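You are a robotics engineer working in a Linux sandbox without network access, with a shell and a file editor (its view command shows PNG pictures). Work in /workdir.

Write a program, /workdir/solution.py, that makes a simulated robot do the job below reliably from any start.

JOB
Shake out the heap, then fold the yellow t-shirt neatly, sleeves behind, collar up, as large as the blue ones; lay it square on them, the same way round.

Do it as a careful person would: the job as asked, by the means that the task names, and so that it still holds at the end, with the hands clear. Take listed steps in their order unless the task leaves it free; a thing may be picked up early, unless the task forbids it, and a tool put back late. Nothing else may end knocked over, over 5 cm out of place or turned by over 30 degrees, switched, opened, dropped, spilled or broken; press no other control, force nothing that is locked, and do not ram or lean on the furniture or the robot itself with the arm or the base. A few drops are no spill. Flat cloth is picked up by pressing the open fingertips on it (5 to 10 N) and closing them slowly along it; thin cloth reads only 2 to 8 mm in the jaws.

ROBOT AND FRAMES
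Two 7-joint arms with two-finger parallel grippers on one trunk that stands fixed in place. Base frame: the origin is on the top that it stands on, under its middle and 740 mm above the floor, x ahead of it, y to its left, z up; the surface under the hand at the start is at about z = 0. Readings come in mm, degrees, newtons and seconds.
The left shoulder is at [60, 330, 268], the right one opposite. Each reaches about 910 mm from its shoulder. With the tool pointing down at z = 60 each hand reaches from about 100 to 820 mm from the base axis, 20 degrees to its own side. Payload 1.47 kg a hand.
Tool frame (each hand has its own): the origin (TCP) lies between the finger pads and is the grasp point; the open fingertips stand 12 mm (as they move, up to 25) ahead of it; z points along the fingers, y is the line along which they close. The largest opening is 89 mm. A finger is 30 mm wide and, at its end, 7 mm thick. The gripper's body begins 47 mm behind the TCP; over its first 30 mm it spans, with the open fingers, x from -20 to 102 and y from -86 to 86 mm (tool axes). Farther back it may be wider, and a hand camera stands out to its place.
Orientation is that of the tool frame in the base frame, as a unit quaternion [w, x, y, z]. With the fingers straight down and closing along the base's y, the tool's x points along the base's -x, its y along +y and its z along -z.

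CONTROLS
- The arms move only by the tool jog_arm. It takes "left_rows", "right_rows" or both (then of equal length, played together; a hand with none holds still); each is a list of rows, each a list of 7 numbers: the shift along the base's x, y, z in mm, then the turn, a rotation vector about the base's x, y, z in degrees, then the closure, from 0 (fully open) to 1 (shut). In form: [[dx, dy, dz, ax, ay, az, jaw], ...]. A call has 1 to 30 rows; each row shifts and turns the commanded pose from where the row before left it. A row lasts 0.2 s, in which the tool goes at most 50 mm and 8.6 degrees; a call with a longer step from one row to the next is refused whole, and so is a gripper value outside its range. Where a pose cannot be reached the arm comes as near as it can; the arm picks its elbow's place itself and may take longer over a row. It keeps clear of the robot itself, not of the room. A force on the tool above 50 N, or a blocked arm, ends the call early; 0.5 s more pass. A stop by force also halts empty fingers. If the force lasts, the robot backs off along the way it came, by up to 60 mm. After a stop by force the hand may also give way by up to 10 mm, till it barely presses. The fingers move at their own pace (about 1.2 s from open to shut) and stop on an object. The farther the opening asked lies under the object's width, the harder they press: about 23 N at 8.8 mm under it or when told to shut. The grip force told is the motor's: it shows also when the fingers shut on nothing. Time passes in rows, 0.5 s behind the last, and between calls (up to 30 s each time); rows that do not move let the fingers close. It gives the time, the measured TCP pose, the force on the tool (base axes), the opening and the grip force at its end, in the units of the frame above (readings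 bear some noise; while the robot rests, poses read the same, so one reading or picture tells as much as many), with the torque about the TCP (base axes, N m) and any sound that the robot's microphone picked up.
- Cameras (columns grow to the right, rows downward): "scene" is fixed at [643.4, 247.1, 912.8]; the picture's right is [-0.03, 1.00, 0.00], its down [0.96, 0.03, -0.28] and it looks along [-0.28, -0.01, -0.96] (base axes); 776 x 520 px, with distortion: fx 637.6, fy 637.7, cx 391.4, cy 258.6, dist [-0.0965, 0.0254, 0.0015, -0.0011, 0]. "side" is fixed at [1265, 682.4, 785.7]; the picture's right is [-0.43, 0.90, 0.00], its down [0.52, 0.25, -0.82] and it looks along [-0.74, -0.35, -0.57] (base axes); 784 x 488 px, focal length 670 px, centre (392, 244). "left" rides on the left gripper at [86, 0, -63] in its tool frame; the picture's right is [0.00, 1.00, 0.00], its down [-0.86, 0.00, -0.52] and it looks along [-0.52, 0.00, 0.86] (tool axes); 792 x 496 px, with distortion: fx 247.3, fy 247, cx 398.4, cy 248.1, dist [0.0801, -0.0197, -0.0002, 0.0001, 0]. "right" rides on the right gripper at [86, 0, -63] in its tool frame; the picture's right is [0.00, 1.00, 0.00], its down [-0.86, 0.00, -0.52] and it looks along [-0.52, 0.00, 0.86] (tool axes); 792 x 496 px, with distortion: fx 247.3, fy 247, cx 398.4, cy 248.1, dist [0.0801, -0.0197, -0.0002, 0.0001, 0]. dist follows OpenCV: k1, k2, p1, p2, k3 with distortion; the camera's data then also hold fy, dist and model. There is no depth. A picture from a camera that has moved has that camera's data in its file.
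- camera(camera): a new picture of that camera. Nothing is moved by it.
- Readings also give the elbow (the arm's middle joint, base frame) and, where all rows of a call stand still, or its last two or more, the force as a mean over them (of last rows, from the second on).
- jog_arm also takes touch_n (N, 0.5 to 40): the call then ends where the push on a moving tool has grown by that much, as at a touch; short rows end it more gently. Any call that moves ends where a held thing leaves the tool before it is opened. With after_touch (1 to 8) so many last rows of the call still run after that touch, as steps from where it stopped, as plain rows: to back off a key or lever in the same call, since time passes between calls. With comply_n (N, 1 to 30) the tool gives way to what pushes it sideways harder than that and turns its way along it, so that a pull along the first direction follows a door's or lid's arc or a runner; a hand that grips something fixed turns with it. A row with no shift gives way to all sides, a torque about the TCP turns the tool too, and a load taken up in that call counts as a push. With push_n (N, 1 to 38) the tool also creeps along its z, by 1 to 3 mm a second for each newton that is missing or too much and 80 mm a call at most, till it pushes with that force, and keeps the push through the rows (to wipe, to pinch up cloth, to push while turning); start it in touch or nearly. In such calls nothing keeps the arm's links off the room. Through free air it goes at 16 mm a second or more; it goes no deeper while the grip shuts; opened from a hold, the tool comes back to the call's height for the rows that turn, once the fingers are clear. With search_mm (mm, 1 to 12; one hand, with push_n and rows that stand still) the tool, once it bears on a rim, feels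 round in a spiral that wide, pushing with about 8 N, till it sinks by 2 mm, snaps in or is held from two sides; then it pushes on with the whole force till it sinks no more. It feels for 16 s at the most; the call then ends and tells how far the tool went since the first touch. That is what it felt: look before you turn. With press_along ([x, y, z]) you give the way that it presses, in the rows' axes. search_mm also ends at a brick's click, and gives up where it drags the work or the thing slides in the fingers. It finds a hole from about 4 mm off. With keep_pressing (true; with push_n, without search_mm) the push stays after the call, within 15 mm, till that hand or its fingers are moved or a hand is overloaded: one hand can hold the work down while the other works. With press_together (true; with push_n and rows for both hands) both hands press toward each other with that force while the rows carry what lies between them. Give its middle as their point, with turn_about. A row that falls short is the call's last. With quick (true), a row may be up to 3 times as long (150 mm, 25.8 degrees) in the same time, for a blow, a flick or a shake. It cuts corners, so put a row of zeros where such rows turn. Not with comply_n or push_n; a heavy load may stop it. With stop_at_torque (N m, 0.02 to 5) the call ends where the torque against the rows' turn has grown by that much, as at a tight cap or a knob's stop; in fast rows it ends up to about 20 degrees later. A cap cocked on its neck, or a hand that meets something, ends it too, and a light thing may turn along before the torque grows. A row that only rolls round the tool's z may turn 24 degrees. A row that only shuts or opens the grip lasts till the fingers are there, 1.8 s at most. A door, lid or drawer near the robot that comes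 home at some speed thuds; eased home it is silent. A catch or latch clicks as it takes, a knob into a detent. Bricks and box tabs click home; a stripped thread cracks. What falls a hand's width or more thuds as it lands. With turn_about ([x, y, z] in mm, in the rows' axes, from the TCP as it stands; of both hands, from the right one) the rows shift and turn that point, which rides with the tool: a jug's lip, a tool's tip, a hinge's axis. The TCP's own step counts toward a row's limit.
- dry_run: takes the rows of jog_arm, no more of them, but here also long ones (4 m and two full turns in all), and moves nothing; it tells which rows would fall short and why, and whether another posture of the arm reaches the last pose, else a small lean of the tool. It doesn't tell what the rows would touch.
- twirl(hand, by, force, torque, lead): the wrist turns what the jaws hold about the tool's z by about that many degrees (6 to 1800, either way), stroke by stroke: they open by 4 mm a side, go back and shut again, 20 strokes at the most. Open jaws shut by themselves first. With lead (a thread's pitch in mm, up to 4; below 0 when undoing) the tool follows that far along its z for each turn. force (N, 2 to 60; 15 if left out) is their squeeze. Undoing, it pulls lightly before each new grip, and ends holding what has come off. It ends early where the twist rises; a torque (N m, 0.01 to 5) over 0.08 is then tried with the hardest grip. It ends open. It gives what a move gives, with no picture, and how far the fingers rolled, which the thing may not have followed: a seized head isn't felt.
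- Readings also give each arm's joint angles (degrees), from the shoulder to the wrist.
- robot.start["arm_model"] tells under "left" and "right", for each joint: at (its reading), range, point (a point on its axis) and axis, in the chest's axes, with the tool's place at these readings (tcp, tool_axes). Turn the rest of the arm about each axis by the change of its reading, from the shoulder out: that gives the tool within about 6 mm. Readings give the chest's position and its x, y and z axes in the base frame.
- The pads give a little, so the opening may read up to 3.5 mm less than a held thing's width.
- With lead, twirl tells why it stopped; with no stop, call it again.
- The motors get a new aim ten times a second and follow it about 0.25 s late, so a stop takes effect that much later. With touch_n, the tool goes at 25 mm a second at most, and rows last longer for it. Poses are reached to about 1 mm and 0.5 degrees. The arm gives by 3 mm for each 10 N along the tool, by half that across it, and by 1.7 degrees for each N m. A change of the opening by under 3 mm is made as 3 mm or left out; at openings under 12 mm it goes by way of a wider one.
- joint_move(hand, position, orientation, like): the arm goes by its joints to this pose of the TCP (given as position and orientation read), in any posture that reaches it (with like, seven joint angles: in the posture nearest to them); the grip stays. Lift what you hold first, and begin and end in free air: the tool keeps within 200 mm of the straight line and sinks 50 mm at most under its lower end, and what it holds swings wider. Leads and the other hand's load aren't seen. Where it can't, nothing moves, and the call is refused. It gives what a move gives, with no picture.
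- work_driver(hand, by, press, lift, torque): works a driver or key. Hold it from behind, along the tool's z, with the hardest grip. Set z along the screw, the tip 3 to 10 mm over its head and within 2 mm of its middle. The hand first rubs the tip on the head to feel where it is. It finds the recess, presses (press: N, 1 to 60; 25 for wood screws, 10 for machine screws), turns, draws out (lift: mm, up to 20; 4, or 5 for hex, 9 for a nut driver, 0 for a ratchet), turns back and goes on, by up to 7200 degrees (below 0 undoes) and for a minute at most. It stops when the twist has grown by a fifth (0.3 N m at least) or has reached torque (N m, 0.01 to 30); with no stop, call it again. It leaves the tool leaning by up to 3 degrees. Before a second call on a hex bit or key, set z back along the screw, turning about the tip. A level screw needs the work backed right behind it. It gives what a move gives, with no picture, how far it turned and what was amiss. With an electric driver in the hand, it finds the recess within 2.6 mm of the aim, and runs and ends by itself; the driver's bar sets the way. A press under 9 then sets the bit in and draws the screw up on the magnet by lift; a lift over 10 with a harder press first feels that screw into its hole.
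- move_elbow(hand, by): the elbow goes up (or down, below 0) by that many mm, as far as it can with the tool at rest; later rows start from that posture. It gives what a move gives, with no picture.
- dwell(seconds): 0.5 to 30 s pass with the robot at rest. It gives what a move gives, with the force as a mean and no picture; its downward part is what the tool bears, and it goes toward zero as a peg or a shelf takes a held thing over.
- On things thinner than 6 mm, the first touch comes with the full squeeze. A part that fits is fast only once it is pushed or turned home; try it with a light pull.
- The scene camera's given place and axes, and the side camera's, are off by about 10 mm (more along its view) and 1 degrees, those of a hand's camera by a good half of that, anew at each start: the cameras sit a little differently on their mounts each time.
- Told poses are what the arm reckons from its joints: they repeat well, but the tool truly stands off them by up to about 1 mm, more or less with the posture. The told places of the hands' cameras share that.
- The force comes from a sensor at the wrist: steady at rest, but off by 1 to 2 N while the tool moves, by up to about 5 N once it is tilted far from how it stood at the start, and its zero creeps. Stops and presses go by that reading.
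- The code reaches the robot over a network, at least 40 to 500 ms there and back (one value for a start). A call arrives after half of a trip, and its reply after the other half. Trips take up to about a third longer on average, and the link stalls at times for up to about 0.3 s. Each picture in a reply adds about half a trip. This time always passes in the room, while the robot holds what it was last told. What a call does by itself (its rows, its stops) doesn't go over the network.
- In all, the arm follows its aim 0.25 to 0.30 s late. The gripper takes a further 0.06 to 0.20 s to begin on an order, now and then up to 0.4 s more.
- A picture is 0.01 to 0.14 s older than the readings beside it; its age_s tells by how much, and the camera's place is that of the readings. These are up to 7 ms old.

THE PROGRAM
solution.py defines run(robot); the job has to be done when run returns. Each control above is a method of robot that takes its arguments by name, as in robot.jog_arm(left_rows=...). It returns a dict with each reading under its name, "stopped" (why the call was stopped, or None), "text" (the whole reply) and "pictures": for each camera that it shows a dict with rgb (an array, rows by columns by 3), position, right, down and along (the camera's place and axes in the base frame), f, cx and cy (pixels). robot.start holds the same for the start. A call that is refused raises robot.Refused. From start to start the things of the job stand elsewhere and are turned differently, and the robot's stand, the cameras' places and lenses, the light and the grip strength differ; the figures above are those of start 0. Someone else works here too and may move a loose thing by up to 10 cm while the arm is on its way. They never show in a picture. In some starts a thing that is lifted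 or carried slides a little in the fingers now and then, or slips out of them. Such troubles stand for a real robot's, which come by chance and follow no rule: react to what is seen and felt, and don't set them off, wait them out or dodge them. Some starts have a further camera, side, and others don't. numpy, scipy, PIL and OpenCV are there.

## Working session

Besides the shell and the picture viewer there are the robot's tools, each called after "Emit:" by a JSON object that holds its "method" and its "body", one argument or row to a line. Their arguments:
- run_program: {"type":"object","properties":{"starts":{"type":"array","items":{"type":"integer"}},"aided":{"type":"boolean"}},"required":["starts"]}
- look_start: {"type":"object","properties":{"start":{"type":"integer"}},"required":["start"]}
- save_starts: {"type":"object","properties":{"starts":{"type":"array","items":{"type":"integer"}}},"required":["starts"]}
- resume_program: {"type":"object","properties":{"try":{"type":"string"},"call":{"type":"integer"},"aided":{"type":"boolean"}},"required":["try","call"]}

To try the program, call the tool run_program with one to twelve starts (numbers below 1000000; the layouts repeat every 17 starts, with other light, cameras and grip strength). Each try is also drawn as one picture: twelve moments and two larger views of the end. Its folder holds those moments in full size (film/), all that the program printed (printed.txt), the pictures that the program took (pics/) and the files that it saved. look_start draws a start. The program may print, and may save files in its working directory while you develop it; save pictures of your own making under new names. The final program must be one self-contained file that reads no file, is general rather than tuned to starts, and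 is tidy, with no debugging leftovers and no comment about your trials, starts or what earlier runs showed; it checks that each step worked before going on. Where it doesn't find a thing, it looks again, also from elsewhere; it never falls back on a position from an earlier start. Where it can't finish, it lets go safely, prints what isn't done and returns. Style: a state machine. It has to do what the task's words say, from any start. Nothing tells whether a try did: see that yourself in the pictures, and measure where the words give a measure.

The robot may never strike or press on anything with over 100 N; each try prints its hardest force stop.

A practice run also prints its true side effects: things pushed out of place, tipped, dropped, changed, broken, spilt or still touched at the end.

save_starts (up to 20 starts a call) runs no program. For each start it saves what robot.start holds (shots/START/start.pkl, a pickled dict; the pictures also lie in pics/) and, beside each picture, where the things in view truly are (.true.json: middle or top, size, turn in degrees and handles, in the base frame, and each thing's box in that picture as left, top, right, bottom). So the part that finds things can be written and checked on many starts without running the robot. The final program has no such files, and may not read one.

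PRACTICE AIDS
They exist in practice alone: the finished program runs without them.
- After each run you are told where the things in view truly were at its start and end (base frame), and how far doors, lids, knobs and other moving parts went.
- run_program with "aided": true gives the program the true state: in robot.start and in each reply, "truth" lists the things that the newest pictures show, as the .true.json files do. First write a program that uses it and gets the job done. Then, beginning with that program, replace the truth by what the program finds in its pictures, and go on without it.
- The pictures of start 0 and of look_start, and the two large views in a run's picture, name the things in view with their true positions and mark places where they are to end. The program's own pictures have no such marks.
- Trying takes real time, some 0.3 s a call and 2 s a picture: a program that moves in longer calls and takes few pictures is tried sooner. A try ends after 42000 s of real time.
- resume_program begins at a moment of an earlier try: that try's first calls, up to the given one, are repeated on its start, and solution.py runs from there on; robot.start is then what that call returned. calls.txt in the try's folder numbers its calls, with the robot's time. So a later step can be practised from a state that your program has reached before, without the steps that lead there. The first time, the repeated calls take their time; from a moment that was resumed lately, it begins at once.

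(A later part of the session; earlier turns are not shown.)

```bash
cd /workdir; cat > /tmp/t2.py <<'E'
import sys; sys.path.insert(0,'/workdir/dev')
from lib import *
D=[]
for i in (0,1,2,3,9,14):
    R=list(recs(f'runs/007_start{i}/log.pkl')); A=arms_of(start(i)); room=Room(*ROOMS[i]); P=Planner(A,room); prev=None
    for n,(name,k,r) in enumerate(R):
        if name=='jog_arm' and prev and 'push_n' not in k and 'touch_n' not in k:
            for h in HANDS:
                if h+'_rows' not in k: continue
                q0=q=np.radians(prev[h+'_joint angles'])[None]; p,F=[a[0] for a in A[h].pose(q)]; low=999
                rows=np.array(k[h+'_rows'])
                for row in rows:
                    F2=spin(np.radians(row[3:6]))@F; p=p+row[:3]+TIP*(F2-F)[:,2]; F=F2; q,m=A[h].follow(q,p[None],F[None],4); low=min(low,P.clearance(h,q)[0])
                real=np.array(r[h+'_joint angles']); d=real-np.degrees(q[0]); D.append(np.abs(d).max())
                if np.abs(d).max()>9: print(i,n+1,h,len(rows),'from',np.degrees(q0[0]).round(),'pred',np.degrees(q[0]).round(),'real',real.round(),'clear pred %.0f/%.0f real %.0f'%(low,P.clearance(h,q)[0],P.clearance(h,np.radians(real)[None])[0]),'STOP'*bool(r['stopped']))
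        if 'left_position' in r: prev=r
print(len(D),np.percentile(D,[50,80,90,95,99])); print(np.degrees(A['left'].limits).T,np.degrees(A['right'].limits).T)
E
python /tmp/t2.py
```

```text
0 76 left 22 from [ 50.  33. -82.  80.  68.  55. -30.] pred [  79.   26. -102.  161.   36.   39.  -51.] real [ 76.  33. -98. 160.  46.  44. -58.] clear pred 24/29 real 44 
0 89 left 2 from [ 66. -32.  -1. 157. -23. 112.  13.] pred [ 65. -26.  -5. 155. -20. 114.   4.] real [107. -39. -43. 154. -26. 123.  30.] clear pred 28/28 real 31 
0 125 right 14 from [  44.   86.   21.   22.  -29.   46. -165.] pred [  8.  17.  29.  98.  -7.   6. -32.] real [ 26.  15.  10.  99.  18.   5. -52.] clear pred -33/194 real 179 
0 205 left 3 from [  8. -28.  -7. 154.  18.  69. -94.] pred [  16.  -25.   -8.  154.   21.   68. -114.] real [  30.  -27.  -22.  155.   15.   66. -108.] clear pred 44/44 real 47 
1 47 right 24 from [ 72.   2. -39. 108.  21.  17.  87.] pred [105.  39. -38. 104.  46.  50. 119.] real [ 95.  35. -26. 105.  36.  46. 124.] clear pred 67/67 real 70 
1 49 left 10 from [ 10.  20. -56. 139.  53.  43. -37.] pred [  6. -14. -62. 139.   9.  51.   3.] real [  51.   17. -110.  136.   39.   63.  -20.] clear pred 32/38 real 24 
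1 247 left 15 from [-16. -19. -19. 174. -13.  26.  24.] pred [ 21.  24. -29.  85.  73.  22. -42.] real [ 15.  22. -20.  86.  67.  19. -40.] clear pred 14/58 real 57 
1 247 right 15 from [  44.   83.   12.   23.  -17.   54. -166.] pred [ 41.  82.  22.  -3. -12. 141. -39.] real [ 17.   5.  14.  97.  17.  39. -40.] clear pred -32/154 real 170 
1 274 left 26 from [127. -48. -89.  67. -66.  62.  96.] pred [ 108.    6. -133.  159.  -19.   33.   61.] real [ 55. -26. -85. 155. -57.  52.  88.] clear pred 2/30 real 8 
1 276 left 9 from [ 55. -26. -85. 155. -57.  52.  88.] pred [ 11. -66. -47. 166. -54.  72.  60.] real [ 45. -28. -80. 157. -54.  52.  79.] clear pred -90/-90 real -9 STOP
1 276 right 9 from [ 96.  25. -24. 116.  12.  33. 158.] pred [ 92.  11. -20. 113.  16.  47. 151.] real [ 93.  26. -21. 112.  16.  40. 155.] clear pred 97/100 real 99 STOP
1 298 left 20 from [ 19.  27. -48.  71.  26.  54.  47.] pred [ 116.   -7. -164.  146.    8.   29.   29.] real [  98.   -7. -147.  147.    4.   28.   32.] clear pred 22/46 real 45 
2 73 left 18 from [ 47. -46.  38. 143.  79.  28.   2.] pred [ 28.   2.   1. 152.   8.  32.  -1.] real [  7.   2.  22. 152.   8.  32.  -1.] clear pred 12/40 real 40 
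2 95 left 22 from [  39.  -42.   43.  137.   86.   22. -109.] pred [  19.    4.    9.  154.   30.   14. -136.] real [   8.    3.   20.  155.   28.   14. -134.] clear pred 10/43 real 42 
2 95 right 22 from [  85. -100.  -21.  121.  -42.  111.    8.] pred [ 147.  -94.  -88.   99. -102.   80.   28.] real [148. -83. -97.  99. -92.  69.  29.] clear pred 55/55 real 55 
2 126 left 12 from [ 84.  22. -13. 128.   9.  25.   2.] pred [131. -30. -40. 143.  -1.  -6. -81.] real [ 92. -16. -15. 139.  -1.  24. -29.] clear pred 28/44 real 30 STOP
2 126 right 12 from [  7.  16.   1. 135.  -0.  29.   8.] pred [  8. -51. -17. 118. -14. 112. -47.] real [  6. -37.  -6. 142.  -2.  68. -14.] clear pred 82/188 real 188 STOP
2 141 left 19 from [ 86. -33.   5. 149.  10.   1.  39.] pred [ 86.  -2. -56. 159.  35.  17. -50.] real [101.  -4. -72. 160.  27.  16. -44.] clear pred 20/38 real 38 
2 263 left 3 from [  14.   57. -150.  142.  -26.  159.   30.] pred [  16.   50. -149.  142.  -18.  158.   23.] real [   3.   63. -144.  143.  -33.  154.   14.] clear pred 24/24 real 25 STOP
14 239 left 28 from [  32.  -23.  -35.  128.   77.   71. -149.] pred [ 81.  18.   2. 133.  35.  23. -59.] real [ 70.  18.  14. 134.  28.  21. -54.] clear pred 43/55 real 56 
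512 [ 1.2  2.9  4.7  7.2 41.8]
[[-175. -116. -175.   -3. -175.  -95. -175.]
 [ 175.  118.  175.  181.  175.  178.  175.]] [[-175. -116. -175.   -3. -175.  -95. -175.]
 [ 175.  118.  175.  181.  175.  178.  175.]]
```

```bash
cd /workdir; sed -i "s/^m.err={k/m.start['pictures'].pop('side',0); m.err['side']=m.err['scene']; m.start['pictures']['side']=m.start['pictures']['scene']; m.err={k/" /tmp/dry.py; sed -i 's/\[245,345,0\],350/[265,345,0],350/' q/20.py; sed -i 's/^STROKE = 45.0 /STROKE = 32.0 /' src/f_plans.py; timeout 550 python /tmp/dry.py q/20.py | cut -c1-160 | grep -v '^[0-9]* camera' | tail -n +40 | grep -v joint_move
```

```text
14 jog_arm 11  | think 0.0 real 1/13 t 28.2(+2.7)  l[804, 387, 477] w3.5 f0 r[757, 96, 476] w3.5 f0
  GRIP top l w3.5 g0 z462.0 f[0 0 0] r w3.5 g0 z462.0 f[0 0 0]
15 jog_arm 2  | think 0.0 real 0/13 t 29.5(+1.3)  l[807, 406, 477] w3.5 f0 r[754, 77, 476] w3.5 f0
  GRIP stretched l w3.5 g0 z462.0 f[0 0 0] r w3.5 g0 z462.0 f[0 0 0]
17 jog_arm 7  | think 0.0 real 0/14 t 31.6(+2.1)  l[671, 429, 346] w3.5 f0 r[608, 111, 349] w3.5 f0
  GRIP mid l w3.5 g0 z327.0 f[0 0 0] r w3.5 g0 z327.0 f[0 0 0]
19 jog_arm 10  | think 0.0 real 1/15 t 34.3(+2.7)  l[317, 506, 36] w3.5 f0 r[259, 181, 37] w3.5 f0
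  GRIP down l w3.5 g0 z12.0 f[0 0 0] r w3.5 g0 z12.0 f[0 0 0]
23 jog_arm 9  | think 0.0 real 0/17 t 37.2(+2.9)  l[288, 511, 150] w89.0 f0 r[229, 184, 152] w89.0 f0
  SEE laid area 164136.0 {'size': None, 'top_z': 129.0, 'lies_open': 0.18, 'own_corners': [[588.0, 416.0, 2.0], [509.0, 435.0, 1.0], [551.0, 553.0, 1.0], [539.0
SPREAD [263.7 350.7   0. ] -9.340840483930535 [np.float32(0.37050354), np.float64(-0.049789264234361835), np.float64(0.16947221208333138), np.float32(0.49977034
profile [160. 162. 161. 162. 162. 163. 163. 164. 163. 163. 164. 164. 164. 165. 166. 166. 209. 222. 232. 243. 253. 242. 222. 202. 182. 165. 143.]Traceback (most recent call last):
  File "/tmp/dry.py", line 10, in <module>
    env=dict(vars(lab)); env['robot']=m; exec(src,env)
                                         ~~~~^^^^^^^^^
  File "<string>", line 8, in <module>
  File "/workdir/dev/lab.py", line 124, in fold
    h=L.handler; p=h.plan_any([o for _,o in h.hands_for(list(zip(grips,targets)))],keys or fold_keys); g,c=p; describe(c); L.take(g,c,height)
                                                                                                       ^^^
TypeError: cannot unpack non-iterable NoneType object
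```

```bash
cd /workdir; cat > q/20.py <<'E'
L=X(robot,1,(287,59,164)); L.see('start',F1.at(pattern())[pattern()[:,1]<330])
F=fit_pattern(L.outline,pattern()[pattern()[:,1]<230],[F1]); print(F.origin,F.angle)
spot=Frame([258,345,0],348); hh_lay(L,F,spot); L.see('laid',spot.at(pattern()))
sp=Spread(L.outline,L.views,1); F=sp.frame; print('SPREAD',F.origin,F.angle,np.array(sp.flaws)*10,sp.face,getattr(sp,'contrast',None))
def side_grips(side):
    ups,outs=side_profile(L.outline,F,side); print('profile',outs[::2]); k=(outs-500*((ups<290)|(ups>400))).argmax()
    return [Grip(F.at([side*outs[1],16])+3*UP,side*F.side),Grip(F.at([side*(outs[k]-3),ups[k]])+3*UP,side*F.side)]
g=side_grips(-1)[1:]; fold(L,g,[mirror(F,x,0,-107,16) for x in g],'sleeve'); L.see('sleeve',F.at(pattern()),6)
g=side_grips(-1)[:1]; fold(L,g,[mirror(F,x,0,-107,16) for x in g],'corner'); L.see('corner',F.at(pattern()),6); side_grips(-1)
g=side_grips(1); fold(L,g,[mirror(F,x,0,107,16) for x in g],'side'); L.see('side',F.at(pattern()),6); side_grips(1)
g=[Grip(F.at([x,200+L.outline.extent(F.at((x,200)),F.up)])+6*UP,F.up,14) for x in(88,-88)]
fold(L,g,[mirror(F,x,1,236,26) for x in g],'half',height=8,speed=200); L.see('half',ring(F.at([0,117]),190),12,half=220); b=L.outline.box(); print('BOX',b.origin,b.angle,b.size); L.side('end')
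E
timeout 550 python /tmp/dry.py q/20.py | cut -c1-160 | grep -v '^[0-9]* camera' | tail -n +50 | grep -v joint_move
```

```text
  SEE laid area 165196.0 {'size': None, 'top_z': 129.0, 'lies_open': 0.18, 'own_corners': [[588.0, 416.0, 2.0], [509.0, 435.0, 1.0], [551.0, 553.0, 1.0], [539.0
SPREAD [254.8 351.7   0. ] -9.975090538719448 [ 3.7 -0.2  1.6  4.4  2.7] -1 0.07243201
profile [165. 165. 166. 167. 166. 166. 166. 166. 167. 167. 167. 167. 166. 167. 167. 168. 210. 221. 232. 242. 251. 246. 226. 203. 181. 160. 136.]
  COURSE left strain 0.0
       [633. 530. 108.] yaw -10 lean 6 toward -100
       [633. 530.   3.] yaw -10 lean 6 toward -100
       [626. 488.  47.] yaw -10 lean 0 toward 0
       [618. 445.  89.] yaw -10 lean 0 toward 0
       [610. 398. 106.] yaw -10 lean 6 toward 80
       [602. 350.  94.] yaw -10 lean 14 toward 80
       [594. 308.  57.] yaw -10 lean 22 toward 80
       [589. 279.  16.] yaw -10 lean 26 toward 80
       [584. 248.  19.] yaw -10 lean 26 toward 80
       [584. 248. 121.] yaw -10 lean 10 toward 80
  AIM left [-6.  0.  0.]
33 jog_arm 4  | think 0.3 real 0/23 t 53.6(+1.5)  l[628, 532, 38] w34.0 f0 r[397, 15, 302] w89.0 f0
34 jog_arm 4 push | think 0.0 real 0/23 t 54.9(+1.3)  l[625, 519, 28] w3.5 f0 r[397, 15, 302] w89.0 f0
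  GRIP shut l w3.5 g0 z3.0 f[0 0 0] r w89.0 g0 z277.3 f[0 0 0]
35 jog_arm 6  | think 0.0 real 0/24 t 56.6(+1.7)  l[604, 395, 131] w3.5 f0 r[397, 15, 302] w89.0 f0
37 jog_arm 6  | think 0.0 real 0/25 t 58.5(+1.9)  l[581, 269, 38] w3.5 f0 r[397, 15, 302] w89.0 f0
  GRIP over l w3.5 g0 z16.0 f[0 0 0] r w89.0 g0 z277.3 f[0 0 0]
40 jog_arm 9  | think 0.0 real 0/26 t 61.2(+2.7)  l[577, 244, 156] w89.0 f0 r[397, 15, 302] w89.0 f0
  SEE sleeve area 142704.0 {'size': None, 'top_z': 129.0, 'lies_open': 0.18, 'own_corners': [[588.0, 416.0, 2.0], [509.0, 435.0, 1.0], [551.0, 553.0, 1.0], [539
profile [166. 167. 167. 166. 164. 164. 164. 164. 163. 159. 151. 145. 139. 133. 128. 123. 119. 119. 117. 113. 110. 107. 105. 104.  99.  96.  92.]
  COURSE left strain 0.6
       [298. 503. 108.] yaw 171 lean 12 toward -128
       [298. 503.   3.] yaw 172 lean 12 toward -156
       [294. 481.  17.] yaw 166 lean 8 toward -157
       [292. 468.  31.] yaw 170 lean 9 toward -139
       [289. 454.  38.] yaw 172 lean 7 toward 152
       [287. 440.  36.] yaw 166 lean 11 toward 137
       [284. 428.  27.] yaw 166 lean 6 toward 162
       [283. 419.  16.] yaw 164 lean 7 toward 169
       [277. 388.  19.] yaw 165 lean 10 toward 149
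       [277. 388. 121.] yaw 169 lean 12 toward 148
  AIM left [-9.  -1.5  0. ]
49 jog_arm 4  | think 0.2 real 0/30 t 79.5(+1.5)  l[293, 503, 40] w34.0 f0 r[452, 155, 470] w89.0 f0
50 jog_arm 4 push | think 0.0 real 0/30 t 80.8(+1.3)  l[292, 490, 27] w3.5 f0 r[452, 155, 470] w89.0 f0
  GRIP shut l w3.5 g0 z3.0 f[0 0 0] r w89.0 g0 z447.5 f[0 0 0]
51 jog_arm 4  | think 0.0 real 0/30 t 82.1(+1.3)  l[283, 451, 63] w3.5 f0 r[452, 155, 470] w89.0 f0
53 jog_arm 3  | think 0.0 real 0/31 t 83.4(+1.3)  l[277, 417, 41] w3.5 f0 r[452, 155, 470] w89.0 f0
  GRIP over l w3.5 g0 z16.0 f[0 0 0] r w89.0 g0 z447.5 f[0 0 0]
56 jog_arm 9  | think 0.0 real 1/32 t 86.1(+2.7)  l[273, 384, 155] w89.0 f0 r[452, 155, 470] w89.0 f0
  SEE corner area 138820.0 {'size': None, 'top_z': 129.0, 'lies_open': 0.18, 'own_corners': [[588.0, 416.0, 2.0], [509.0, 435.0, 1.0], [551.0, 553.0, 1.0], [539
profile [100. 109. 121. 136. 148. 161. 163. 163. 161. 156. 149. 143. 138. 133. 127. 123. 121. 120. 117. 111. 110. 107. 105. 102.  97.  94.  90.]
profile [157. 160. 159. 160. 162. 163. 162. 163. 162. 164. 163. 164. 165. 165. 166. 168. 211. 222. 233. 244. 255. 243. 223. 202. 182. 161. 141.]Traceback (most recent call last):
  File "/tmp/dry.py", line 10, in <module>
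    env=dict(vars(lab)); env['robot']=m; exec(src,env)
                                         ~~~~^^^^^^^^^
  File "<string>", line 10, in <module>
  File "/workdir/dev/lab.py", line 124, in fold
    h=L.handler; p=h.plan_any([o for _,o in h.hands_for(list(zip(grips,targets)))],keys or fold_keys); g,c=p; describe(c); L.take(g,c,height)
                                                                                                       ^^^
TypeError: cannot unpack non-iterable NoneType object
```

```bash
cd /workdir; cat dev/why.py; cat > /tmp/t3.py <<'E'
import sys; sys.path.insert(0,'/workdir/dev')
from lib import *
from spots import true_pile
from mock0 import Kin
from lab import mirror
k=Kin(1); room=k.room; room.pile=true_pile(1); h=Handler(Body(k),room)
F=Frame([255,352,0],-10)
for side in (1,-1):
  g=[Grip(F.at([side*165,16])+3*UP,side*F.side),Grip(F.at([side*252,334])+3*UP,side*F.side)]; t=[mirror(F,x,0,side*107,16) for x in g]
  jobs=list(zip(g,t)); places=np.array([[x.middle] for x in g]); print(places[:,0],h.pair_cost(places,places[::-1]))
  for option in (dict(zip(HANDS,jobs)),dict(zip(HANDS,jobs[::-1]))):
    for hand in HANDS:
      gr=option[hand][0]
      for yaw in gr.yaws(h.bases[hand]):
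        c=h.planner.shape(hand,fold_keys(*option[hand],yaw,h.bases[hand]),h.planner.columns[other(hand)]); print(side,hand,gr.middle,round(yaw),'alone %.1f'%c.strain,h.planner.clearance(hand,c.postures).round())
E
python /tmp/t3.py
```

```text
from spots import *
def why(h,c,others):
    arm=h.body.arms[c.hand]; q=c.postures; cen=arm.spheres(q); room=h.room.gaps(cen)[:,4:]
    own=sphere_gaps(cen[:,WRIST:],RADII[WRIST:],cen[:,:SHOULDER+1],RADII[:SHOULDER+1])+5; ot=sphere_gaps(cen,RADII,others,RADII)
    sp=np.degrees(np.minimum(q-arm.limits[:,0],arm.limits[:,1]-q))
    print(' ',c.hand,'strain %.1f'%c.strain)
    for k in range(len(q)):
        m=norm(arm.pose(q[k:k+1])[0][0]-c.positions[k]); s=[f'{n} {v.min():.0f}@{v.argmin()+o}' for n,v,o,l in(('room',room[k],4,18),('own',own[k],WRIST,18),('other',ot[k],0,18),('joint',sp[k],1,4)) if v.min()<l]+[f'miss {m:.0f}']*int(m>5)
        if s: print('     ',k,c.positions[k].round(),*s)
def spy(h):
    old=h.planner.shape
    def shape(hand,keys,others,**k):
        c=old(hand,keys,others,**k)
        if not c.ok: why(h,c,others)
        return c
    h.planner.shape=shape
if __name__=='__main__':
    k,h,C,S,size=setup(5); spy(h); f=Frame([555,46,0],216.); held,tg=half_fold(f,234)
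    ways=h.hands_for([(Grip(a,f.up,FOLD_OPENING),b) for a,b in zip(held,tg)]); print([w[0] for w in ways]); print(info(h.plan_any([ways[0][1]],fold_keys)))
    k,h,C,S,size=setup(9); spy(h); f=Frame([610,-37,0],204.); shirt=Box(f.at([0,117]),f.angle+180,size)
    for c,goal,options in C.moves(shirt)[:2]: print(c,[list(o) for o in options]); print(info(h.plan_any(options,lambda *a:draw_keys(h.room,*a))))
[[244.  197.6   3. ]
 [542.1  56.7   3. ]] [11.9  3.6]
1 left [244.  197.6   3. ] -10 alone 10.4 [45. 11. 30. 35. 48. 44. 38. 34. 36. 14.]
1 left [244.  197.6   3. ] -190 alone 10.4 [46. 11. 25. 43. 46. 38. 46. 48. 30. 33.]
1 right [542.1  56.7   3. ] -10 alone 0.1 [139.  52.  99. 142. 135. 139.  87.  48.  37. 127.]
1 right [542.1  56.7   3. ] 170 alone 0.1 [158.  52.  99. 139. 152. 120.  80.  46.  38. 129.]
1 left [542.1  56.7   3. ] -10 alone 0.0 [103.  52. 102.  78.  67.  71.  87.  41.  44.  69.]
1 left [542.1  56.7   3. ] -190 alone 0.1 [ 79.  52. 100.  65.  60.  88.  84.  37.  41.  72.]
1 right [244.  197.6   3. ] -10 alone 10.3 [114.  11.  29.  49.  72.  80.  68.  59.  69. 121.]
1 right [244.  197.6   3. ] 170 alone 10.3 [113.  11.  30.  53.  74.  83.  64.  56.  64. 115.]
[[297.5 500.9   3. ]
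 [625.8 531.3   3. ]] [40.4  7.2]
-1 left [297.5 500.9   3. ] -10 alone 0.4 [34. 39. 38. 34. 35. 35. 34. 34. 35. 46.]
-1 left [297.5 500.9   3. ] 170 alone 0.7 [35. 38. 37. 34. 35. 35. 33. 34. 33. 42.]
-1 right [625.8 531.3   3. ] 44 alone 270.7 [120.  91.  28.  46.  58.  18.  99.   5.  14.  73.]
-1 left [625.8 531.3   3. ] -10 alone 0.0 [ 96.  52. 100.  92.  72.  75.  81.  47.  53.  68.]
-1 left [625.8 531.3   3. ] 170 alone 0.0 [125.  52.  98.  95.  97. 103.  99.  52.  53.  75.]
-1 right [297.5 500.9   3. ] 62 alone 0.8 [117.  32.  47.  62.  68.  72.  59.  51.  65. 144.]
```

```bash
cd /workdir; sed -i 's/\[258,345,0\],348/[258,368,0],347/' q/20.py; timeout 550 python /tmp/dry.py q/20.py | cut -c1-160 | grep -v '^[0-9]* camera' | tail -n +98 | grep -v joint_move
```

```text
52 jog_arm 3  | think 0.0 real 0/28 t 78.5(+1.1)  l[291, 476, 63] w3.5 f0 r[407, 241, 433] w89.0 f0
54 jog_arm 4  | think 0.0 real 0/29 t 80.0(+1.5)  l[284, 434, 40] w3.5 f0 r[407, 241, 433] w89.0 f0
  GRIP over l w3.5 g0 z16.0 f[0 0 0] r w89.0 g0 z410.2 f[0 0 0]
57 jog_arm 9  | think 0.0 real 0/30 t 82.7(+2.7)  l[279, 409, 155] w89.0 f0 r[407, 241, 433] w89.0 f0
  SEE corner area 135248.0 {'size': None, 'top_z': 129.0, 'lies_open': 0.18, 'own_corners': [[588.0, 416.0, 2.0], [509.0, 435.0, 1.0], [551.0, 553.0, 1.0], [539
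profile [101. 107. 107. 112. 113. 116. 120. 121. 125. 128. 130. 131. 132. 129. 128. 122. 119. 117. 116. 113. 108. 106. 107. 103. 100.  96.  94.]
profile [163. 164. 165. 165. 166. 165. 166. 166. 167. 167. 166. 167. 167. 166. 167. 167. 209. 221. 233. 244. 254. 241. 222. 203. 183. 162. 142.]Traceback (most recent call last):
  File "/tmp/dry.py", line 10, in <module>
    env=dict(vars(lab)); env['robot']=m; exec(src,env)
                                         ~~~~^^^^^^^^^
  File "<string>", line 10, in <module>
  File "/workdir/dev/lab.py", line 124, in fold
    h=L.handler; p=h.plan_any([o for _,o in h.hands_for(list(zip(grips,targets)))],keys or fold_keys); g,c=p; describe(c); L.take(g,c,height)
                                                                                                       ^^^
TypeError: cannot unpack non-iterable NoneType object
```

```bash
cd /workdir; python - <<'E'
import sys; sys.path.insert(0,'/workdir/dev')
from lib import *
from spots import true_pile
from mock0 import Kin
from lab import mirror
import why
k=Kin(1); room=k.room; room.pile=Box([287,59,0],164,(210,233),41.); h=Handler(Body(k),room); why.spy(h)
F=Frame([256,374,0],-11)
side=1
g=[Grip(F.at([side*165,16])+3*UP,side*F.side),Grip(F.at([side*252,334])+3*UP,side*F.side)]; t=[mirror(F,x,0,side*107,16) for x in g]
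ways=h.hands_for(list(zip(g,t))); print([w[0] for w in ways],[x.middle for x in g], room.pile.outside(g[0].middle))
print(h.plan_any([o for _,o in ways],fold_keys))
E
```

```text
[np.float64(4.125257442576533), np.float64(12.816454275167395)] [array([242.3, 219.8,   3. ]), array([537.9,  73.7,   3. ])] 37.233184568077206
  right strain 10.3
      1 [242. 220.   3.] room 11@23
  right strain 10.3
      1 [242. 220.   3.] room 11@23
  right strain 10.3
      1 [242. 220.   3.] room 11@24
  right strain 10.3
      1 [242. 220.   3.] room 11@24
      9 [264. 330. 121.] other 14@25
  right strain 14.4
      1 [242. 220.   3.] room 11@23 other 6@15
      9 [264. 330. 121.] other 10@19
  right strain 10.3
      1 [242. 220.   3.] room 11@23
  right strain 10.3
      1 [242. 220.   3.] room 11@24
      4 [251. 266.  36.] other 14@19
      9 [264. 330. 121.] other 16@25
  right strain 10.3
      1 [242. 220.   3.] room 11@24
      9 [264. 330. 121.] other 14@25
  left strain 10.7
      1 [242. 220.   3.] room 11@23
  left strain 10.7
      1 [242. 220.   3.] room 11@23
  left strain 10.6
      1 [242. 220.   3.] room 11@24 own 13@17
  left strain 10.7
      1 [242. 220.   3.] room 11@24
None
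```

```bash
cd /workdir; python - <<'E'
import sys; sys.path.insert(0,'dev')
from ed import edit
edit('src/b_arm.py',
("        gap[..., SHOULDER:-1] = np.minimum(gap, floor + 12)[..., SHOULDER:-1]\n        return gap - RADII",
 "        return np.minimum(gap, floor + FLOOR_GRACE) - RADII"),
("POLE = [","FLOOR_GRACE = np.r_[[999] * SHOULDER, [12] * (GRIPPER - SHOULDER), 12, 12, 32, 32, 12, 12, 999]\nPOLE = ["))
E
timeout 550 python /tmp/dry.py q/20.py | cut -c1-160 | grep -v '^[0-9]* camera' | tail -n +104 | grep -v joint_move
```

```text
profile [162. 163. 163. 164. 164. 163. 164. 164. 165. 166. 165. 165. 166. 164. 167. 165. 209. 221. 233. 245. 253. 240. 220. 201. 183. 162. 139.]
  COURSE left strain 0.0
       [531.  71. 108.] yaw -12 lean 6 toward 78
       [531.  71.   3.] yaw -12 lean 6 toward 78
       [540. 112.  46.] yaw -12 lean 0 toward 0
       [549. 154.  87.] yaw -12 lean 0 toward 0
       [559. 200. 104.] yaw -12 lean 6 toward -102
       [569. 246.  93.] yaw -12 lean 14 toward -102
       [578. 288.  56.] yaw -12 lean 22 toward -102
       [584. 316.  16.] yaw -12 lean 26 toward -102
       [591. 347.  19.] yaw -12 lean 26 toward -102
       [591. 347. 121.] yaw -12 lean 10 toward -102
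  COURSE right strain 1.0
       [239. 224. 108.] yaw 167 lean 11 toward 93
       [239. 224.   3.] yaw 169 lean 7 toward 105
       [243. 244.  15.] yaw 171 lean 3 toward 110
       [245. 255.  28.] yaw 167 lean 4 toward 158
       [248. 267.  34.] yaw 170 lean 3 toward -154
       [251. 279.  33.] yaw 166 lean 12 toward -117
       [253. 290.  25.] yaw 168 lean 10 toward -113
       [254. 297.  16.] yaw 164 lean 9 toward -112
       [261. 328.  19.] yaw 170 lean 6 toward 130
       [261. 328. 121.] yaw 171 lean 14 toward 126
  AIM left [ 1.5 -3.   0. ]
  AIM right [-3.  -7.5  0. ]
68 jog_arm 4  | think 0.2 real 0/34 t 108.9(+1.7)  l[532, 65, 38] w34.0 f0 r[236, 214, 39] w34.0 f0
69 jog_arm 4 push | think 0.0 real 0/35 t 110.2(+1.3)  l[535, 78, 28] w3.5 f0 r[239, 227, 28] w3.5 f0
  GRIP shut l w3.5 g0 z3.0 f[0 0 0] r w3.5 g0 z3.0 f[0 0 0]
70 jog_arm 6  | think 0.0 real 0/35 t 111.9(+1.7)  l[561, 199, 129] w3.5 f0 r[246, 260, 59] w3.5 f0
72 jog_arm 6  | think 0.0 real 0/36 t 113.8(+1.9)  l[588, 323, 38] w3.5 f0 r[253, 293, 41] w3.5 f0
  GRIP over l w3.5 g0 z16.0 f[0 0 0] r w3.5 g0 z16.0 f[0 0 0]
76 jog_arm 9  | think 0.0 real 0/38 t 116.7(+2.9)  l[593, 348, 156] w89.0 f0 r[262, 315, 155] w89.0 f0
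  SEE side area 106776.0 {'size': None, 'top_z': 129.0, 'lies_open': 0.18, 'own_corners': [[588.0, 416.0, 2.0], [509.0, 435.0, 1.0], [551.0, 553.0, 1.0], [539.0
profile [101. 105. 106. 105. 107. 106. 107. 107. 108. 108. 107. 106. 106. 107. 108. 108. 107. 107. 106. 105. 105. 104. 106. 105. 104. 104. 103.]
  COURSE left strain 0.8
       [701. 369. 111.] yaw 78 lean 23 toward -119
       [701. 369.   6.] yaw 80 lean 19 toward -119
       [642. 381.  73.] yaw 87 lean 15 toward -78
       [577. 395. 138.] yaw 79 lean 18 toward -110
       [504. 411. 164.] yaw 78 lean 18 toward -66
       [432. 427. 146.] yaw 81 lean 34 toward -59
       [367. 441.  88.] yaw 82 lean 31 toward -63
       [323. 450.  26.] yaw 78 lean 36 toward -50
       [292. 457.  29.] yaw 76 lean 32 toward -62
       [292. 457. 131.] yaw 81 lean 26 toward -87
  COURSE right strain 0.0
       [668. 196. 111.] yaw 53 lean 39 toward 60
       [668. 196.   6.] yaw 48 lean 39 toward 57
       [608. 209.  75.] yaw 49 lean 33 toward 64
       [541. 223. 141.] yaw 46 lean 40 toward 107
       [467. 239. 168.] yaw 48 lean 22 toward 101
       [393. 255. 149.] yaw 44 lean 22 toward 100
       [326. 270.  90.] yaw 46 lean 18 toward 54
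       [281. 279.  26.] yaw 52 lean 20 toward 42
       [250. 286.  29.] yaw 50 lean 16 toward 53
       [250. 286. 131.] yaw 50 lean 12 toward 129
  AIM left [-4.5  0.   0. ]
  AIM right [0.  1.5 0. ]
89 jog_arm 4  | think 0.2 real 0/44 t 139.9(+1.7)  l[700, 376, 45] w40.0 f0 r[660, 184, 45] w40.0 f0
90 jog_arm 4 push | think 0.0 real 0/44 t 141.2(+1.3)  l[685, 379, 30] w3.5 f0 r[649, 193, 22] w3.5 f0
  GRIP shut l w3.5 g0 z6.9 f[0 0 0] r w3.5 g0 z3.0 f[0 0 0]
91 jog_arm 10  | think 0.0 real 1/45 t 143.7(+2.5)  l[497, 418, 188] w3.5 f0 r[469, 231, 191] w3.5 f0
93 jog_arm 8  | think 0.0 real 1/46 t 146.0(+2.3)  l[309, 461, 46] w3.5 f0 r[275, 275, 50] w3.5 f0
  GRIP over l w3.5 g0 z26.0 f[0 0 0] r w3.5 g0 z26.0 f[0 0 0]
97 jog_arm 9  | think 0.0 real 1/48 t 148.9(+2.9)  l[287, 468, 163] w89.0 f0 r[253, 283, 165] w89.0 f0
  SEE half area 60048.0 {'size': None, 'top_z': 129.0, 'lies_open': 0.18, 'own_corners': [[588.0, 416.0, 2.0], [509.0, 435.0, 1.0], [551.0, 553.0, 1.0], [539.0,
BOX [358.9 370.8   0. ] 79.37536001983369 [227.5 278. ]
```

Emit:
{"method": "resume_program", "body": {
  "try": "007_start1",
  "call": 102,
  "aided": true
}}

```text
start 1: the program ran to its end; ended at 256 s after 11 calls; force stops 0; side effects: child tee is still touched; picture: runs/012_start1/film.png
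truly, at the start (base frame, mm): yellow t-shirt middle [520.0, 458.0, 35.0], its own corners (two of the hem, then the upper outer ends) [[588.0, 416.0, 2.0], [509.0, 435.0, 1.0], [551.0, 553.0, 1.0], [539.0, 365.0, 3.0]], the middle of its top edge [462.0, 547.0, 2.0], 18% lying open; folded blue t-shirt middle [287.0, 59.0, 31.0], turned 74.0 degrees; folded blue t-shirt middle [288.0, 55.0, 10.0], turned 71.0 degrees
truly, at the end (base frame, mm): yellow t-shirt middle [421.0, 407.0, 7.0], its own corners (two of the hem, then the upper outer ends) [[694.0, 495.0, 2.0], [549.0, 182.0, 7.0], [203.0, 211.0, 4.0], [388.0, 638.0, 4.0]], the middle of its top edge [375.0, 394.0, 2.0], 71% lying open; folded blue t-shirt middle [287.0, 59.0, 31.0], turned 74.0 degrees; folded blue t-shirt middle [288.0, 55.0, 10.0], turned 71.0 degrees
ft strain 2.4
       [686. 477. 108.] yaw 59 lean 4 toward -110
       [686. 477.   3.] yaw 71 lean 7 toward -174
       [685. 465. 139.] yaw 49 lean 16 toward -58
       [754. 428. 370.] yaw 35 lean 42 toward -28
       [822. 390. 462.] yaw 40 lean 76 toward -22
       [827. 409. 462.] yaw 2 lean 58 toward -23
       [675. 444. 327.] yaw 3 lean 55 toward -69
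       [497. 485. 170.] yaw 8 lean 42 toward -65
       [320. 526.  12.] yaw 0 lean 15 toward -68
       [289. 533.  15.] yaw 3 lean 12 toward -63
       [289. 533. 117.] yaw -0 lean 12 toward -87
  COURSE right strain 0.1
       [569. 183. 108.] yaw 66 lean 19 toward 70
       [569. 183.   3.] yaw 68 lean 18 toward 87
       [579. 187. 139.] yaw 60 lean 22 toward 52
       [667. 144. 370.] yaw 27 lean 44 toward 44
       [756. 101. 462.] yaw -15 lean 61 toward 30
       [751.  82. 462.] yaw -16 lean 60 toward 35
       [599. 117. 327.] yaw -4 lean 31 toward 40
       [422. 158. 170.] yaw 6 lean 8 toward 108
       [245. 199.  12.] yaw 1 lean 5 toward 63
       [213. 206.  15.] yaw 3 lean 5 toward 52
       [213. 206. 117.] yaw 3 lean 9 toward 74
6 joint_move left  | think 1.9 real 20/84 t 248.3(+6.5)  l[686, 479, 133] w89.0 f1 r[413, 273, 459] w89.0 f0 dq 2
7 joint_move right  | think 0.0 real 11/94 t 251.1(+2.8)  l[686, 479, 133] w89.0 f1 r[566, 176, 132] w89.0 f0 dq 0
8 camera left  | think 0.1 real 2/97 t 251.1(+0.0) 
  AIM left [-3.   4.5  0. ]
9 camera right  | think 0.4 real 3/100 t 251.1(+0.0) 
  AIM right [-4.5  4.5  0. ]
10 jog_arm 4  | think 0.3 real 13/114 t 253.8(+2.7)  l[686, 482, 39] w33.6 f1 r[565, 179, 42] w33.9 f0
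11 jog_arm 4 push | think 0.0 real 45/158 t 255.8(+2.0)  l[673, 486, 36] w0.0 f1 r[551, 184, 35] w2.6 f1
Traceback (most recent call last):
  File "/workdir/dev/lab.py", line 49, in run
    try: exec(open(g).read(),env)
         ~~~~^^^^^^^^^^^^^^^^^^^^
  File "<string>", line 3, in <module>
  File "/workdir/dev/lab.py", line 117, in hh_lay
    c=h.plan(S.lay_keys(grips,spot,paths)); describe(c); L.take(grips,c)
                                                         ~~~~~~^^^^^^^^^
  File "/workdir/dev/lab.py", line 104, in take
    s.handler.pinch(grips,courses); s.grip('shut')
    ~~~~~~~~~~~~~~~^^^^^^^^^^^^^^^
  File "/tmp/all_src.py", line 1255, in pinch
    self.check_hold(courses)
    ~~~~~~~~~~~~~~~^^^^^^^^^
  File "/tmp/all_src.py", line 1276, in check_hold
    raise Trouble(f"the {hand} hand holds no cloth")
lib.Trouble: the left hand holds no cloth
END 06:28:07
```

```bash
cd /workdir; python - <<'E'
import sys; sys.path.insert(0,'dev')
from ed import edit
edit('src/e_moves.py',("(place + (8 + np.abs(frame[2, :2]) @ [15, openings[hand] / 2 + 4]) * UP, frame)","(place + np.abs(frame[2, :2]) @ [15, openings[hand] / 2] * UP, frame)"),("PINCH_FORCE, TAUT = 4.0","PINCH_FORCE, TAUT = 5.0"))
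E
mv q/done/20.py q/21.py; sed -i "s/^L=X(robot,1,(287,59,164)); L.see.*/L=X(robot,1,(287,59,164)); L.outline=pickle.load(open(glob.glob('\/workdir\/runs\/012*\/see_start.pkl')[0],'rb'))[0]/" q/21.py; head -3 q/21.py; ls runs/012*; grep -n "SEE\|joint_move\|^\[" runs/012*/printed.txt | cut -c1-200; python - <<'E'
import sys; sys.path.insert(0,'/workdir/dev')
from lib import *
print(pickle.load(open(glob.glob('/workdir/runs/012*/see_start.pkl')[0],'rb'))[0].area)
E
```

```text
L=X(robot,1,(287,59,164)); L.outline=pickle.load(open(glob.glob('/workdir/runs/012*/see_start.pkl')[0],'rb'))[0]
F=fit_pattern(L.outline,pattern()[pattern()[:,1]<230],[F1]); print(F.origin,F.angle)
spot=Frame([258,368,0],347); hh_lay(L,F,spot); L.see('laid',spot.at(pattern()))
c01_start.jpg
calls.txt
film
film.png
log.pkl
pics
printed.txt
see_start.pkl
solution.py
3:1 joint_move left  | think 7.5 real 37/44 t 239.4(+10.3)  l[581, 489, 355] w89.0 f3 r[555, 179, 137] w89.0 f0 dq 2
4:2 joint_move right  | think 0.0 real 11/55 t 241.8(+2.4)  l[581, 489, 355] w89.0 f3 r[413, 273, 459] w89.0 f1 dq 2
8:  SEE start area 130232.0 {'size': None, 'top_z': 29.0, 'lies_open': 0.71, 'own_corners': [[694.0, 495.0, 2.0], [562.0, 173.0, 4.0], [203.0, 211.0, 4.0], [388.0, 638.0, 4.0]], 'neck': [375.0, 394.0,
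9:[637.7 326.1   0. ] 158.29179202844975
34:6 joint_move left  | think 1.9 real 20/84 t 248.3(+6.5)  l[686, 479, 133] w89.0 f1 r[413, 273, 459] w89.0 f0 dq 2
35:7 joint_move right  | think 0.0 real 11/94 t 251.1(+2.8)  l[686, 479, 133] w89.0 f1 r[566, 176, 132] w89.0 f0 dq 0
130232.0
```

Emit:
{"method": "resume_program", "body": {
  "try": "007_start1",
  "call": 102,
  "aided": true
}}

```text
start 1: the program ran to its end; ended at 386 s after 95 calls; force stops 0; side effects: none; picture: runs/013_start1/film.png
truly, at the start (base frame, mm): yellow t-shirt middle [520.0, 458.0, 35.0], its own corners (two of the hem, then the upper outer ends) [[588.0, 416.0, 2.0], [509.0, 435.0, 1.0], [551.0, 553.0, 1.0], [539.0, 365.0, 3.0]], the middle of its top edge [462.0, 547.0, 2.0], 18% lying open; folded blue t-shirt middle [287.0, 59.0, 31.0], turned 74.0 degrees; folded blue t-shirt middle [288.0, 55.0, 10.0], turned 71.0 degrees
truly, at the end (base frame, mm): yellow t-shirt middle [411.0, 337.0, 17.0], its own corners (two of the hem, then the upper outer ends) [[269.0, 326.0, 13.0], [350.0, 233.0, 4.0], [410.0, 377.0, 8.0], [378.0, 338.0, 11.0]], the middle of its top edge [378.0, 417.0, 13.0], 30% lying open; folded blue t-shirt middle [289.0, 51.0, 31.0], turned 76.0 degrees; folded blue t-shirt middle [288.0, 53.0, 10.0], turned 71.0 degrees
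 lean 17 toward 132
       [524. 195.  29.] yaw 69 lean 15 toward 115
       [524. 195. 131.] yaw 69 lean 11 toward 75
74 joint_move left  | think 3.1 real 19/1449 t 357.8(+6.9)  l[166, 364, 141] w89.0 f3 r[413, 230, 449] w89.0 f1 dq 1
75 joint_move left  | think 0.0 real 7/1455 t 360.0(+2.2)  l[476, 428, 124] w89.0 f2 r[413, 230, 449] w89.0 f1 dq 0
76 joint_move left  | think 0.0 real 6/1461 t 362.0(+2.0)  l[702, 321, 136] w89.0 f2 r[413, 230, 449] w89.0 f1 dq 1
77 joint_move right  | think 0.0 real 4/1465 t 363.3(+1.3)  l[702, 321, 135] w89.0 f2 r[588, 166, 438] w89.0 f1 dq 2
78 joint_move right  | think 0.0 real 7/1472 t 365.3(+2.0)  l[702, 321, 135] w89.0 f1 r[399, 243, 138] w89.0 f0 dq 1
79 camera left  | think 0.0 real 2/1475 t 365.3(+0.0) 
  AIM left [-7.5 -3.   0. ]
80 camera right  | think 0.3 real 4/1479 t 365.3(+0.0) 
  AIM right [-3.  -1.5  0. ]
81 jog_arm 5  | think 0.2 real 30/1508 t 368.8(+3.5)  l[694, 319, 36] w40.3 f2 r[393, 242, 33] w40.0 f0
82 jog_arm 4 push | think 0.0 real 47/1556 t 370.8(+2.0)  l[680, 325, 32] w2.6 f2 r[379, 249, 30] w4.8 f4
  GRIP shut l w2.6 g23 z8.0 f[ 0.7 -0.9  1.7] r w4.8 g23 z4.8 f[0.5 0.1 4.1]
83 jog_arm 9  | think 0.0 real 61/1616 t 373.4(+2.6)  l[494, 402, 195] w2.6 f2 r[433, 219, 85] w4.8 f0
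84 camera side  | think 0.0 real 5/1621 t 373.4(+0.0) 
85 jog_arm 8  | think 0.0 real 60/1681 t 375.9(+2.5)  l[304, 470, 47] w2.6 f3 r[495, 200, 50] w4.8 f2
  GRIP over l w2.6 g23 z25.1 f[ 2.4 -1.8  0.9] r w4.8 g22 z26.5 f[-1.1  1.8  0. ]
86 camera left  | think 0.0 real 5/1686 t 375.9(+0.0) 
87 camera right  | think 0.0 real 8/1694 t 375.9(+0.0) 
88 camera side  | think 0.0 real 8/1702 t 375.9(+0.0) 
89 jog_arm 9  | think 0.0 real 55/1757 t 380.3(+4.4)  l[277, 479, 165] w89.0 f1 r[521, 189, 166] w89.0 f1
90 joint_move left  | think 0.2 real 5/1762 t 382.2(+1.9)  l[298, 401, 239] w89.0 f1 r[521, 189, 166] w89.0 f0 dq 1
91 joint_move right  | think 0.0 real 4/1766 t 384.0(+1.8)  l[298, 401, 239] w89.0 f0 r[381, 247, 257] w89.0 f1 dq 2
92 camera right  | think 0.0 real 2/1768 t 384.0(+0.0) 
93 camera left  | think 0.0 real 2/1771 t 384.0(+0.0) 
94 camera scene  | think 0.0 real 2/1772 t 384.0(+0.0) 
  SEE half area 54176.0 {'size': None, 'top_z': 56.0, 'lies_open': 0.3, 'own_corners': [[269.0, 326.0, 13.0], [350.0, 233.0, 4.0], [410.0, 377.0, 8.0], [378.0, 338.0, 11.0]], 'neck': [378.0, 417.0, 13.0]}
BOX [395.2 325.1   0. ] 3.353170068512325 [264.  201.5]
95 camera side  | think 0.7 real 3/1776 t 384.0(+0.0) 
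END 07:00:10
```

```bash
cd /workdir; ls runs/013_start1; grep -v "camera\|joint_move\|^       " runs/013_start1/printed.txt | cut -c1-260; python dev/ms.py 3 660 '013*/c*.jpg'
```

```text
c06_laid.jpg
c10_sleeve.jpg
c14_corner.jpg
c19_side.jpg
c24_half.jpg
calls.txt
film
film.png
log.pkl
p01_hang_side.jpg
p02_mid_side.jpg
p03_down_side.jpg
p04_down_left.jpg
p05_down_right.jpg
p07_sleeve_mid_side.jpg
p08_sleeve_over_left.jpg
p09_sleeve_over_side.jpg
p11_corner_mid_side.jpg
p12_corner_over_left.jpg
p13_corner_over_side.jpg
p15_side_mid_side.jpg
p16_side_over_left.jpg
p17_side_over_right.jpg
p18_side_over_side.jpg
p20_half_mid_side.jpg
p21_half_over_left.jpg
p22_half_over_right.jpg
p23_half_over_side.jpg
p25_end_side.jpg
pics
printed.txt
see_corner.pkl
see_half.pkl
see_laid.pkl
see_side.pkl
see_sleeve.pkl
solution.py
EXPERIMENT 21.py 06:30:34
clock 06:30:34
[637.7 326.1   0. ] 158.29179202844975
  COURSE left strain 0.1
  COURSE right strain 0.0
  AIM left [-3.   4.5  0. ]
  AIM right [-4.5  3.   0. ]
6 jog_arm 5  | think 0.3 real 19/80 t 248.6(+2.9)  l[686, 483, 30] w33.6 f1 r[564, 179, 32] w33.9 f0
7 jog_arm 4 push | think 0.0 real 57/137 t 250.7(+2.1)  l[673, 488, 28] w3.8 f2 r[551, 185, 28] w2.6 f5
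  GRIP shut l w3.8 g22 z3.1 f[-0.2 -0.5  2.4] r w2.6 g22 z4.4 f[-0.2  0.4  5.3]
8 jog_arm 14  | think 0.0 real 96/233 t 254.1(+3.4)  l[802, 412, 466] w3.2 f2 r[734, 91, 471] w2.6 f1
  GRIP top l w3.2 g24 z462.2 f[ 0.  -2.  -0.4] r w2.6 g23 z457.5 f[-0.9  0.5 -0.7]
9 jog_arm 2  | think 0.0 real 39/271 t 255.7(+1.6)  l[806, 429, 465] w3.2 f5 r[729, 74, 471] w2.6 f3
  GRIP stretched l w3.2 g23 z461.5 f[-0.3 -4.5 -0.4] r w2.6 g23 z457.7 f[-0.3  3.4 -0.6]
11 jog_arm 7  | think 0.0 real 48/325 t 258.1(+2.4)  l[657, 464, 340] w3.2 f5 r[586, 112, 350] w2.6 f3
  GRIP mid l w3.2 g23 z328.2 f[ 0.  -4.7 -0.5] r w2.6 g23 z327.6 f[ 0.2  2.6 -0.4]
13 jog_arm 9  | think 0.0 real 60/390 t 260.9(+2.8)  l[316, 536, 35] w3.5 f5 r[241, 203, 38] w2.6 f3
  GRIP down l w3.5 g22 z10.6 f[ 0.9 -4.1  2.1] r w2.6 g23 z12.9 f[0.5 2.6 0.7]
17 jog_arm 9  | think 0.0 real 79/492 t 266.0(+5.1)  l[289, 550, 148] w89.0 f2 r[209, 210, 151] w89.0 f0
  SEE laid area 172200.0 {'size': None, 'top_z': 27.0, 'lies_open': 0.94, 'own_corners': [[311.0, 541.0, 26.0], [253.0, 254.0, 22.0], [489.0, 13.0, 8.0], [666.0, 502.0, 8.0]], 'neck': [671.0, 226.0, 2.0]}
SPREAD [248.3 395.1   0. ] 339.0809236366898 [ 7.6  5.2  1.2  8.  -1.2] 1 0.05826462
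profile [169. 168. 167. 167. 166. 166. 166. 167. 166. 165. 166. 166. 166. 168. 167. 167. 214. 222. 230. 241. 249. 257. 246. 222. 193. 168. 138.]
  COURSE left strain 0.0
  AIM left [-7.5  0.   0. ]
26 jog_arm 4  | think 0.2 real 13/553 t 279.8(+1.9)  l[656, 500, 30] w33.6 f1 r[445, -64, 328] w89.0 f1
27 jog_arm 4 push | think 0.0 real 59/612 t 281.3(+1.5)  l[651, 486, 26] w11.2 f5 r[445, -64, 328] w89.0 f1
  GRIP shut l w11.2 g1 z1.4 f[ 0.1 -0.7  4.7] r w89.0 g0 z303.5 f[-0.1  0.2 -0.5]
28 jog_arm 6  | think 0.0 real 69/681 t 283.3(+2.0)  l[604, 369, 131] w3.8 f0 r[445, -64, 328] w89.0 f1
30 jog_arm 6  | think 0.0 real 53/739 t 285.5(+2.2)  l[560, 246, 39] w3.8 f1 r[445, -64, 328] w89.0 f0
  GRIP over l w3.8 g8 z16.2 f[-0.8  1.  -0.7] r w89.0 g0 z303.5 f[-0.1  0.2 -0.4]
33 jog_arm 9  | think 0.0 real 52/806 t 289.4(+3.9)  l[548, 221, 155] w89.0 f1 r[445, -64, 328] w89.0 f1
  SEE sleeve area 140060.0 {'size': None, 'top_z': 31.0, 'lies_open': 0.76, 'own_corners': [[287.0, 508.0, 4.0], [253.0, 254.0, 22.0], [489.0, 13.0, 8.0], [568.0, 250.0, 18.0]], 'neck': [670.0, 227.0, 2.0]}
profile [140. 137. 135. 133. 129. 127. 124. 122. 119. 118. 116. 113. 112. 110. 108. 108. 107. 109. 108. 107. 108. 108. 110. 110. 111. 113. 113.]
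  COURSE left strain 0.4
  AIM left [-10.5  -3.    0. ]
42 jog_arm 4  | think 0.4 real 15/868 t 303.8(+2.2)  l[299, 509, 29] w33.9 f1 r[461, 150, 432] w89.0 f1
43 jog_arm 4 push | think 0.0 real 45/913 t 305.8(+2.0)  l[295, 496, 28] w4.8 f6 r[461, 150, 432] w89.0 f1
  GRIP shut l w4.8 g23 z3.4 f[ 0.4 -0.7  5.5] r w89.0 g0 z410.4 f[-0.1  0.5 -0.1]
44 jog_arm 3  | think 0.0 real 32/945 t 307.1(+1.3)  l[291, 487, 55] w4.8 f1 r[461, 150, 432] w89.0 f0
46 jog_arm 3  | think 0.0 real 33/982 t 308.6(+1.5)  l[288, 476, 42] w4.8 f0 r[461, 150, 432] w89.0 f0
  GRIP over l w4.8 g23 z16.7 f[0.2 0.2 0.4] r w89.0 g0 z410.3 f[-0.3  0.3 -0.1]
49 jog_arm 9  | think 0.0 real 63/1058 t 312.7(+4.1)  l[278, 452, 156] w89.0 f1 r[460, 150, 432] w89.0 f0
  SEE corner area 136848.0 {'size': None, 'top_z': 31.0, 'lies_open': 0.76, 'own_corners': [[265.0, 468.0, 5.0], [253.0, 254.0, 22.0], [489.0, 13.0, 8.0], [568.0, 250.0, 18.0]], 'neck': [671.0, 227.0, 2.0]}
profile [107. 108. 110. 111. 112. 113. 113. 112. 112. 111. 109. 109. 108. 106. 104. 105. 104. 105. 105. 102. 102. 104. 104. 103. 105. 107. 108.]
profile [123. 149. 159. 155. 158. 162. 164. 165. 165. 166. 166. 166. 167. 168. 169. 170. 171. 217. 232. 245. 258. 270. 275. 253. 228. 203. 170.]
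  COURSE left strain 0.4
  COURSE right strain 0.0
  AIM left [-7.5  1.5  0. ]
  AIM right [-7.5  4.5  0. ]
60 jog_arm 4  | think 0.3 real 19/1146 t 334.3(+2.7)  l[217, 269, 32] w34.6 f1 r[481, 24, 30] w33.9 f1
61 jog_arm 4 push | think 0.0 real 50/1197 t 336.3(+2.0)  l[221, 282, 30] w3.2 f2 r[486, 38, 26] w3.2 f4
  GRIP shut l w3.2 g6 z6.4 f[ 0.1 -0.2  1.8] r w3.2 g23 z1.5 f[-0.3  0.5  3.6]
62 jog_arm 7  | think 0.0 real 54/1250 t 338.4(+2.1)  l[228, 292, 56] w3.2 f2 r[534, 168, 145] w3.2 f1
64 jog_arm 7  | think 0.0 real 55/1313 t 340.9(+2.5)  l[229, 304, 37] w3.2 f3 r[579, 292, 36] w3.2 f1
  GRIP over l w3.2 g5 z15.9 f[ 1.3 -1.6  2.6] r w3.2 g23 z16.9 f[-0.5  0.4 -0.1]
68 jog_arm 9  | think 0.0 real 69/1404 t 345.2(+4.3)  l[242, 328, 152] w89.0 f3 r[585, 322, 147] w89.0 f1
  SEE side area 98180.0 {'size': None, 'top_z': 36.0, 'lies_open': 0.54, 'own_corners': [[263.0, 465.0, 5.0], [267.0, 340.0, 9.0], [604.0, 349.0, 26.0], [582.0, 280.0, 16.0]], 'neck': [680.0, 249.0, 2.0]}
profile [ 99. 101.  97. 100.  98.  97.  96.  94.  94.  91.  91.  89.  87.  86.  82.  82.  80.  78.  76.  75.  73.  73.  71.  69.  67.  68.  64.]
  COURSE left strain 0.4
  COURSE right strain 0.0
  AIM left [-7.5 -3.   0. ]
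  AIM right [-3.  -1.5  0. ]
81 jog_arm 5  | think 0.2 real 30/1508 t 368.8(+3.5)  l[694, 319, 36] w40.3 f2 r[393, 242, 33] w40.0 f0
82 jog_arm 4 push | think 0.0 real 47/1556 t 370.8(+2.0)  l[680, 325, 32] w2.6 f2 r[379, 249, 30] w4.8 f4
  GRIP shut l w2.6 g23 z8.0 f[ 0.7 -0.9  1.7] r w4.8 g23 z4.8 f[0.5 0.1 4.1]
83 jog_arm 9  | think 0.0 real 61/1616 t 373.4(+2.6)  l[494, 402, 195] w2.6 f2 r[433, 219, 85] w4.8 f0
85 jog_arm 8  | think 0.0 real 60/1681 t 375.9(+2.5)  l[304, 470, 47] w2.6 f3 r[495, 200, 50] w4.8 f2
  GRIP over l w2.6 g23 z25.1 f[ 2.4 -1.8  0.9] r w4.8 g22 z26.5 f[-1.1  1.8  0. ]
89 jog_arm 9  | think 0.0 real 55/1757 t 380.3(+4.4)  l[277, 479, 165] w89.0 f1 r[521, 189, 166] w89.0 f1
  SEE half area 54176.0 {'size': None, 'top_z': 56.0, 'lies_open': 0.3, 'own_corners': [[269.0, 326.0, 13.0], [350.0, 233.0, 4.0], [410.0, 377.0, 8.0], [378.0, 338.0, 11.0]], 'neck': [378.0, 417.0, 13.0]}
BOX [395.2 325.1   0. ] 3.353170068512325 [264.  201.5]
END 07:00:10
```

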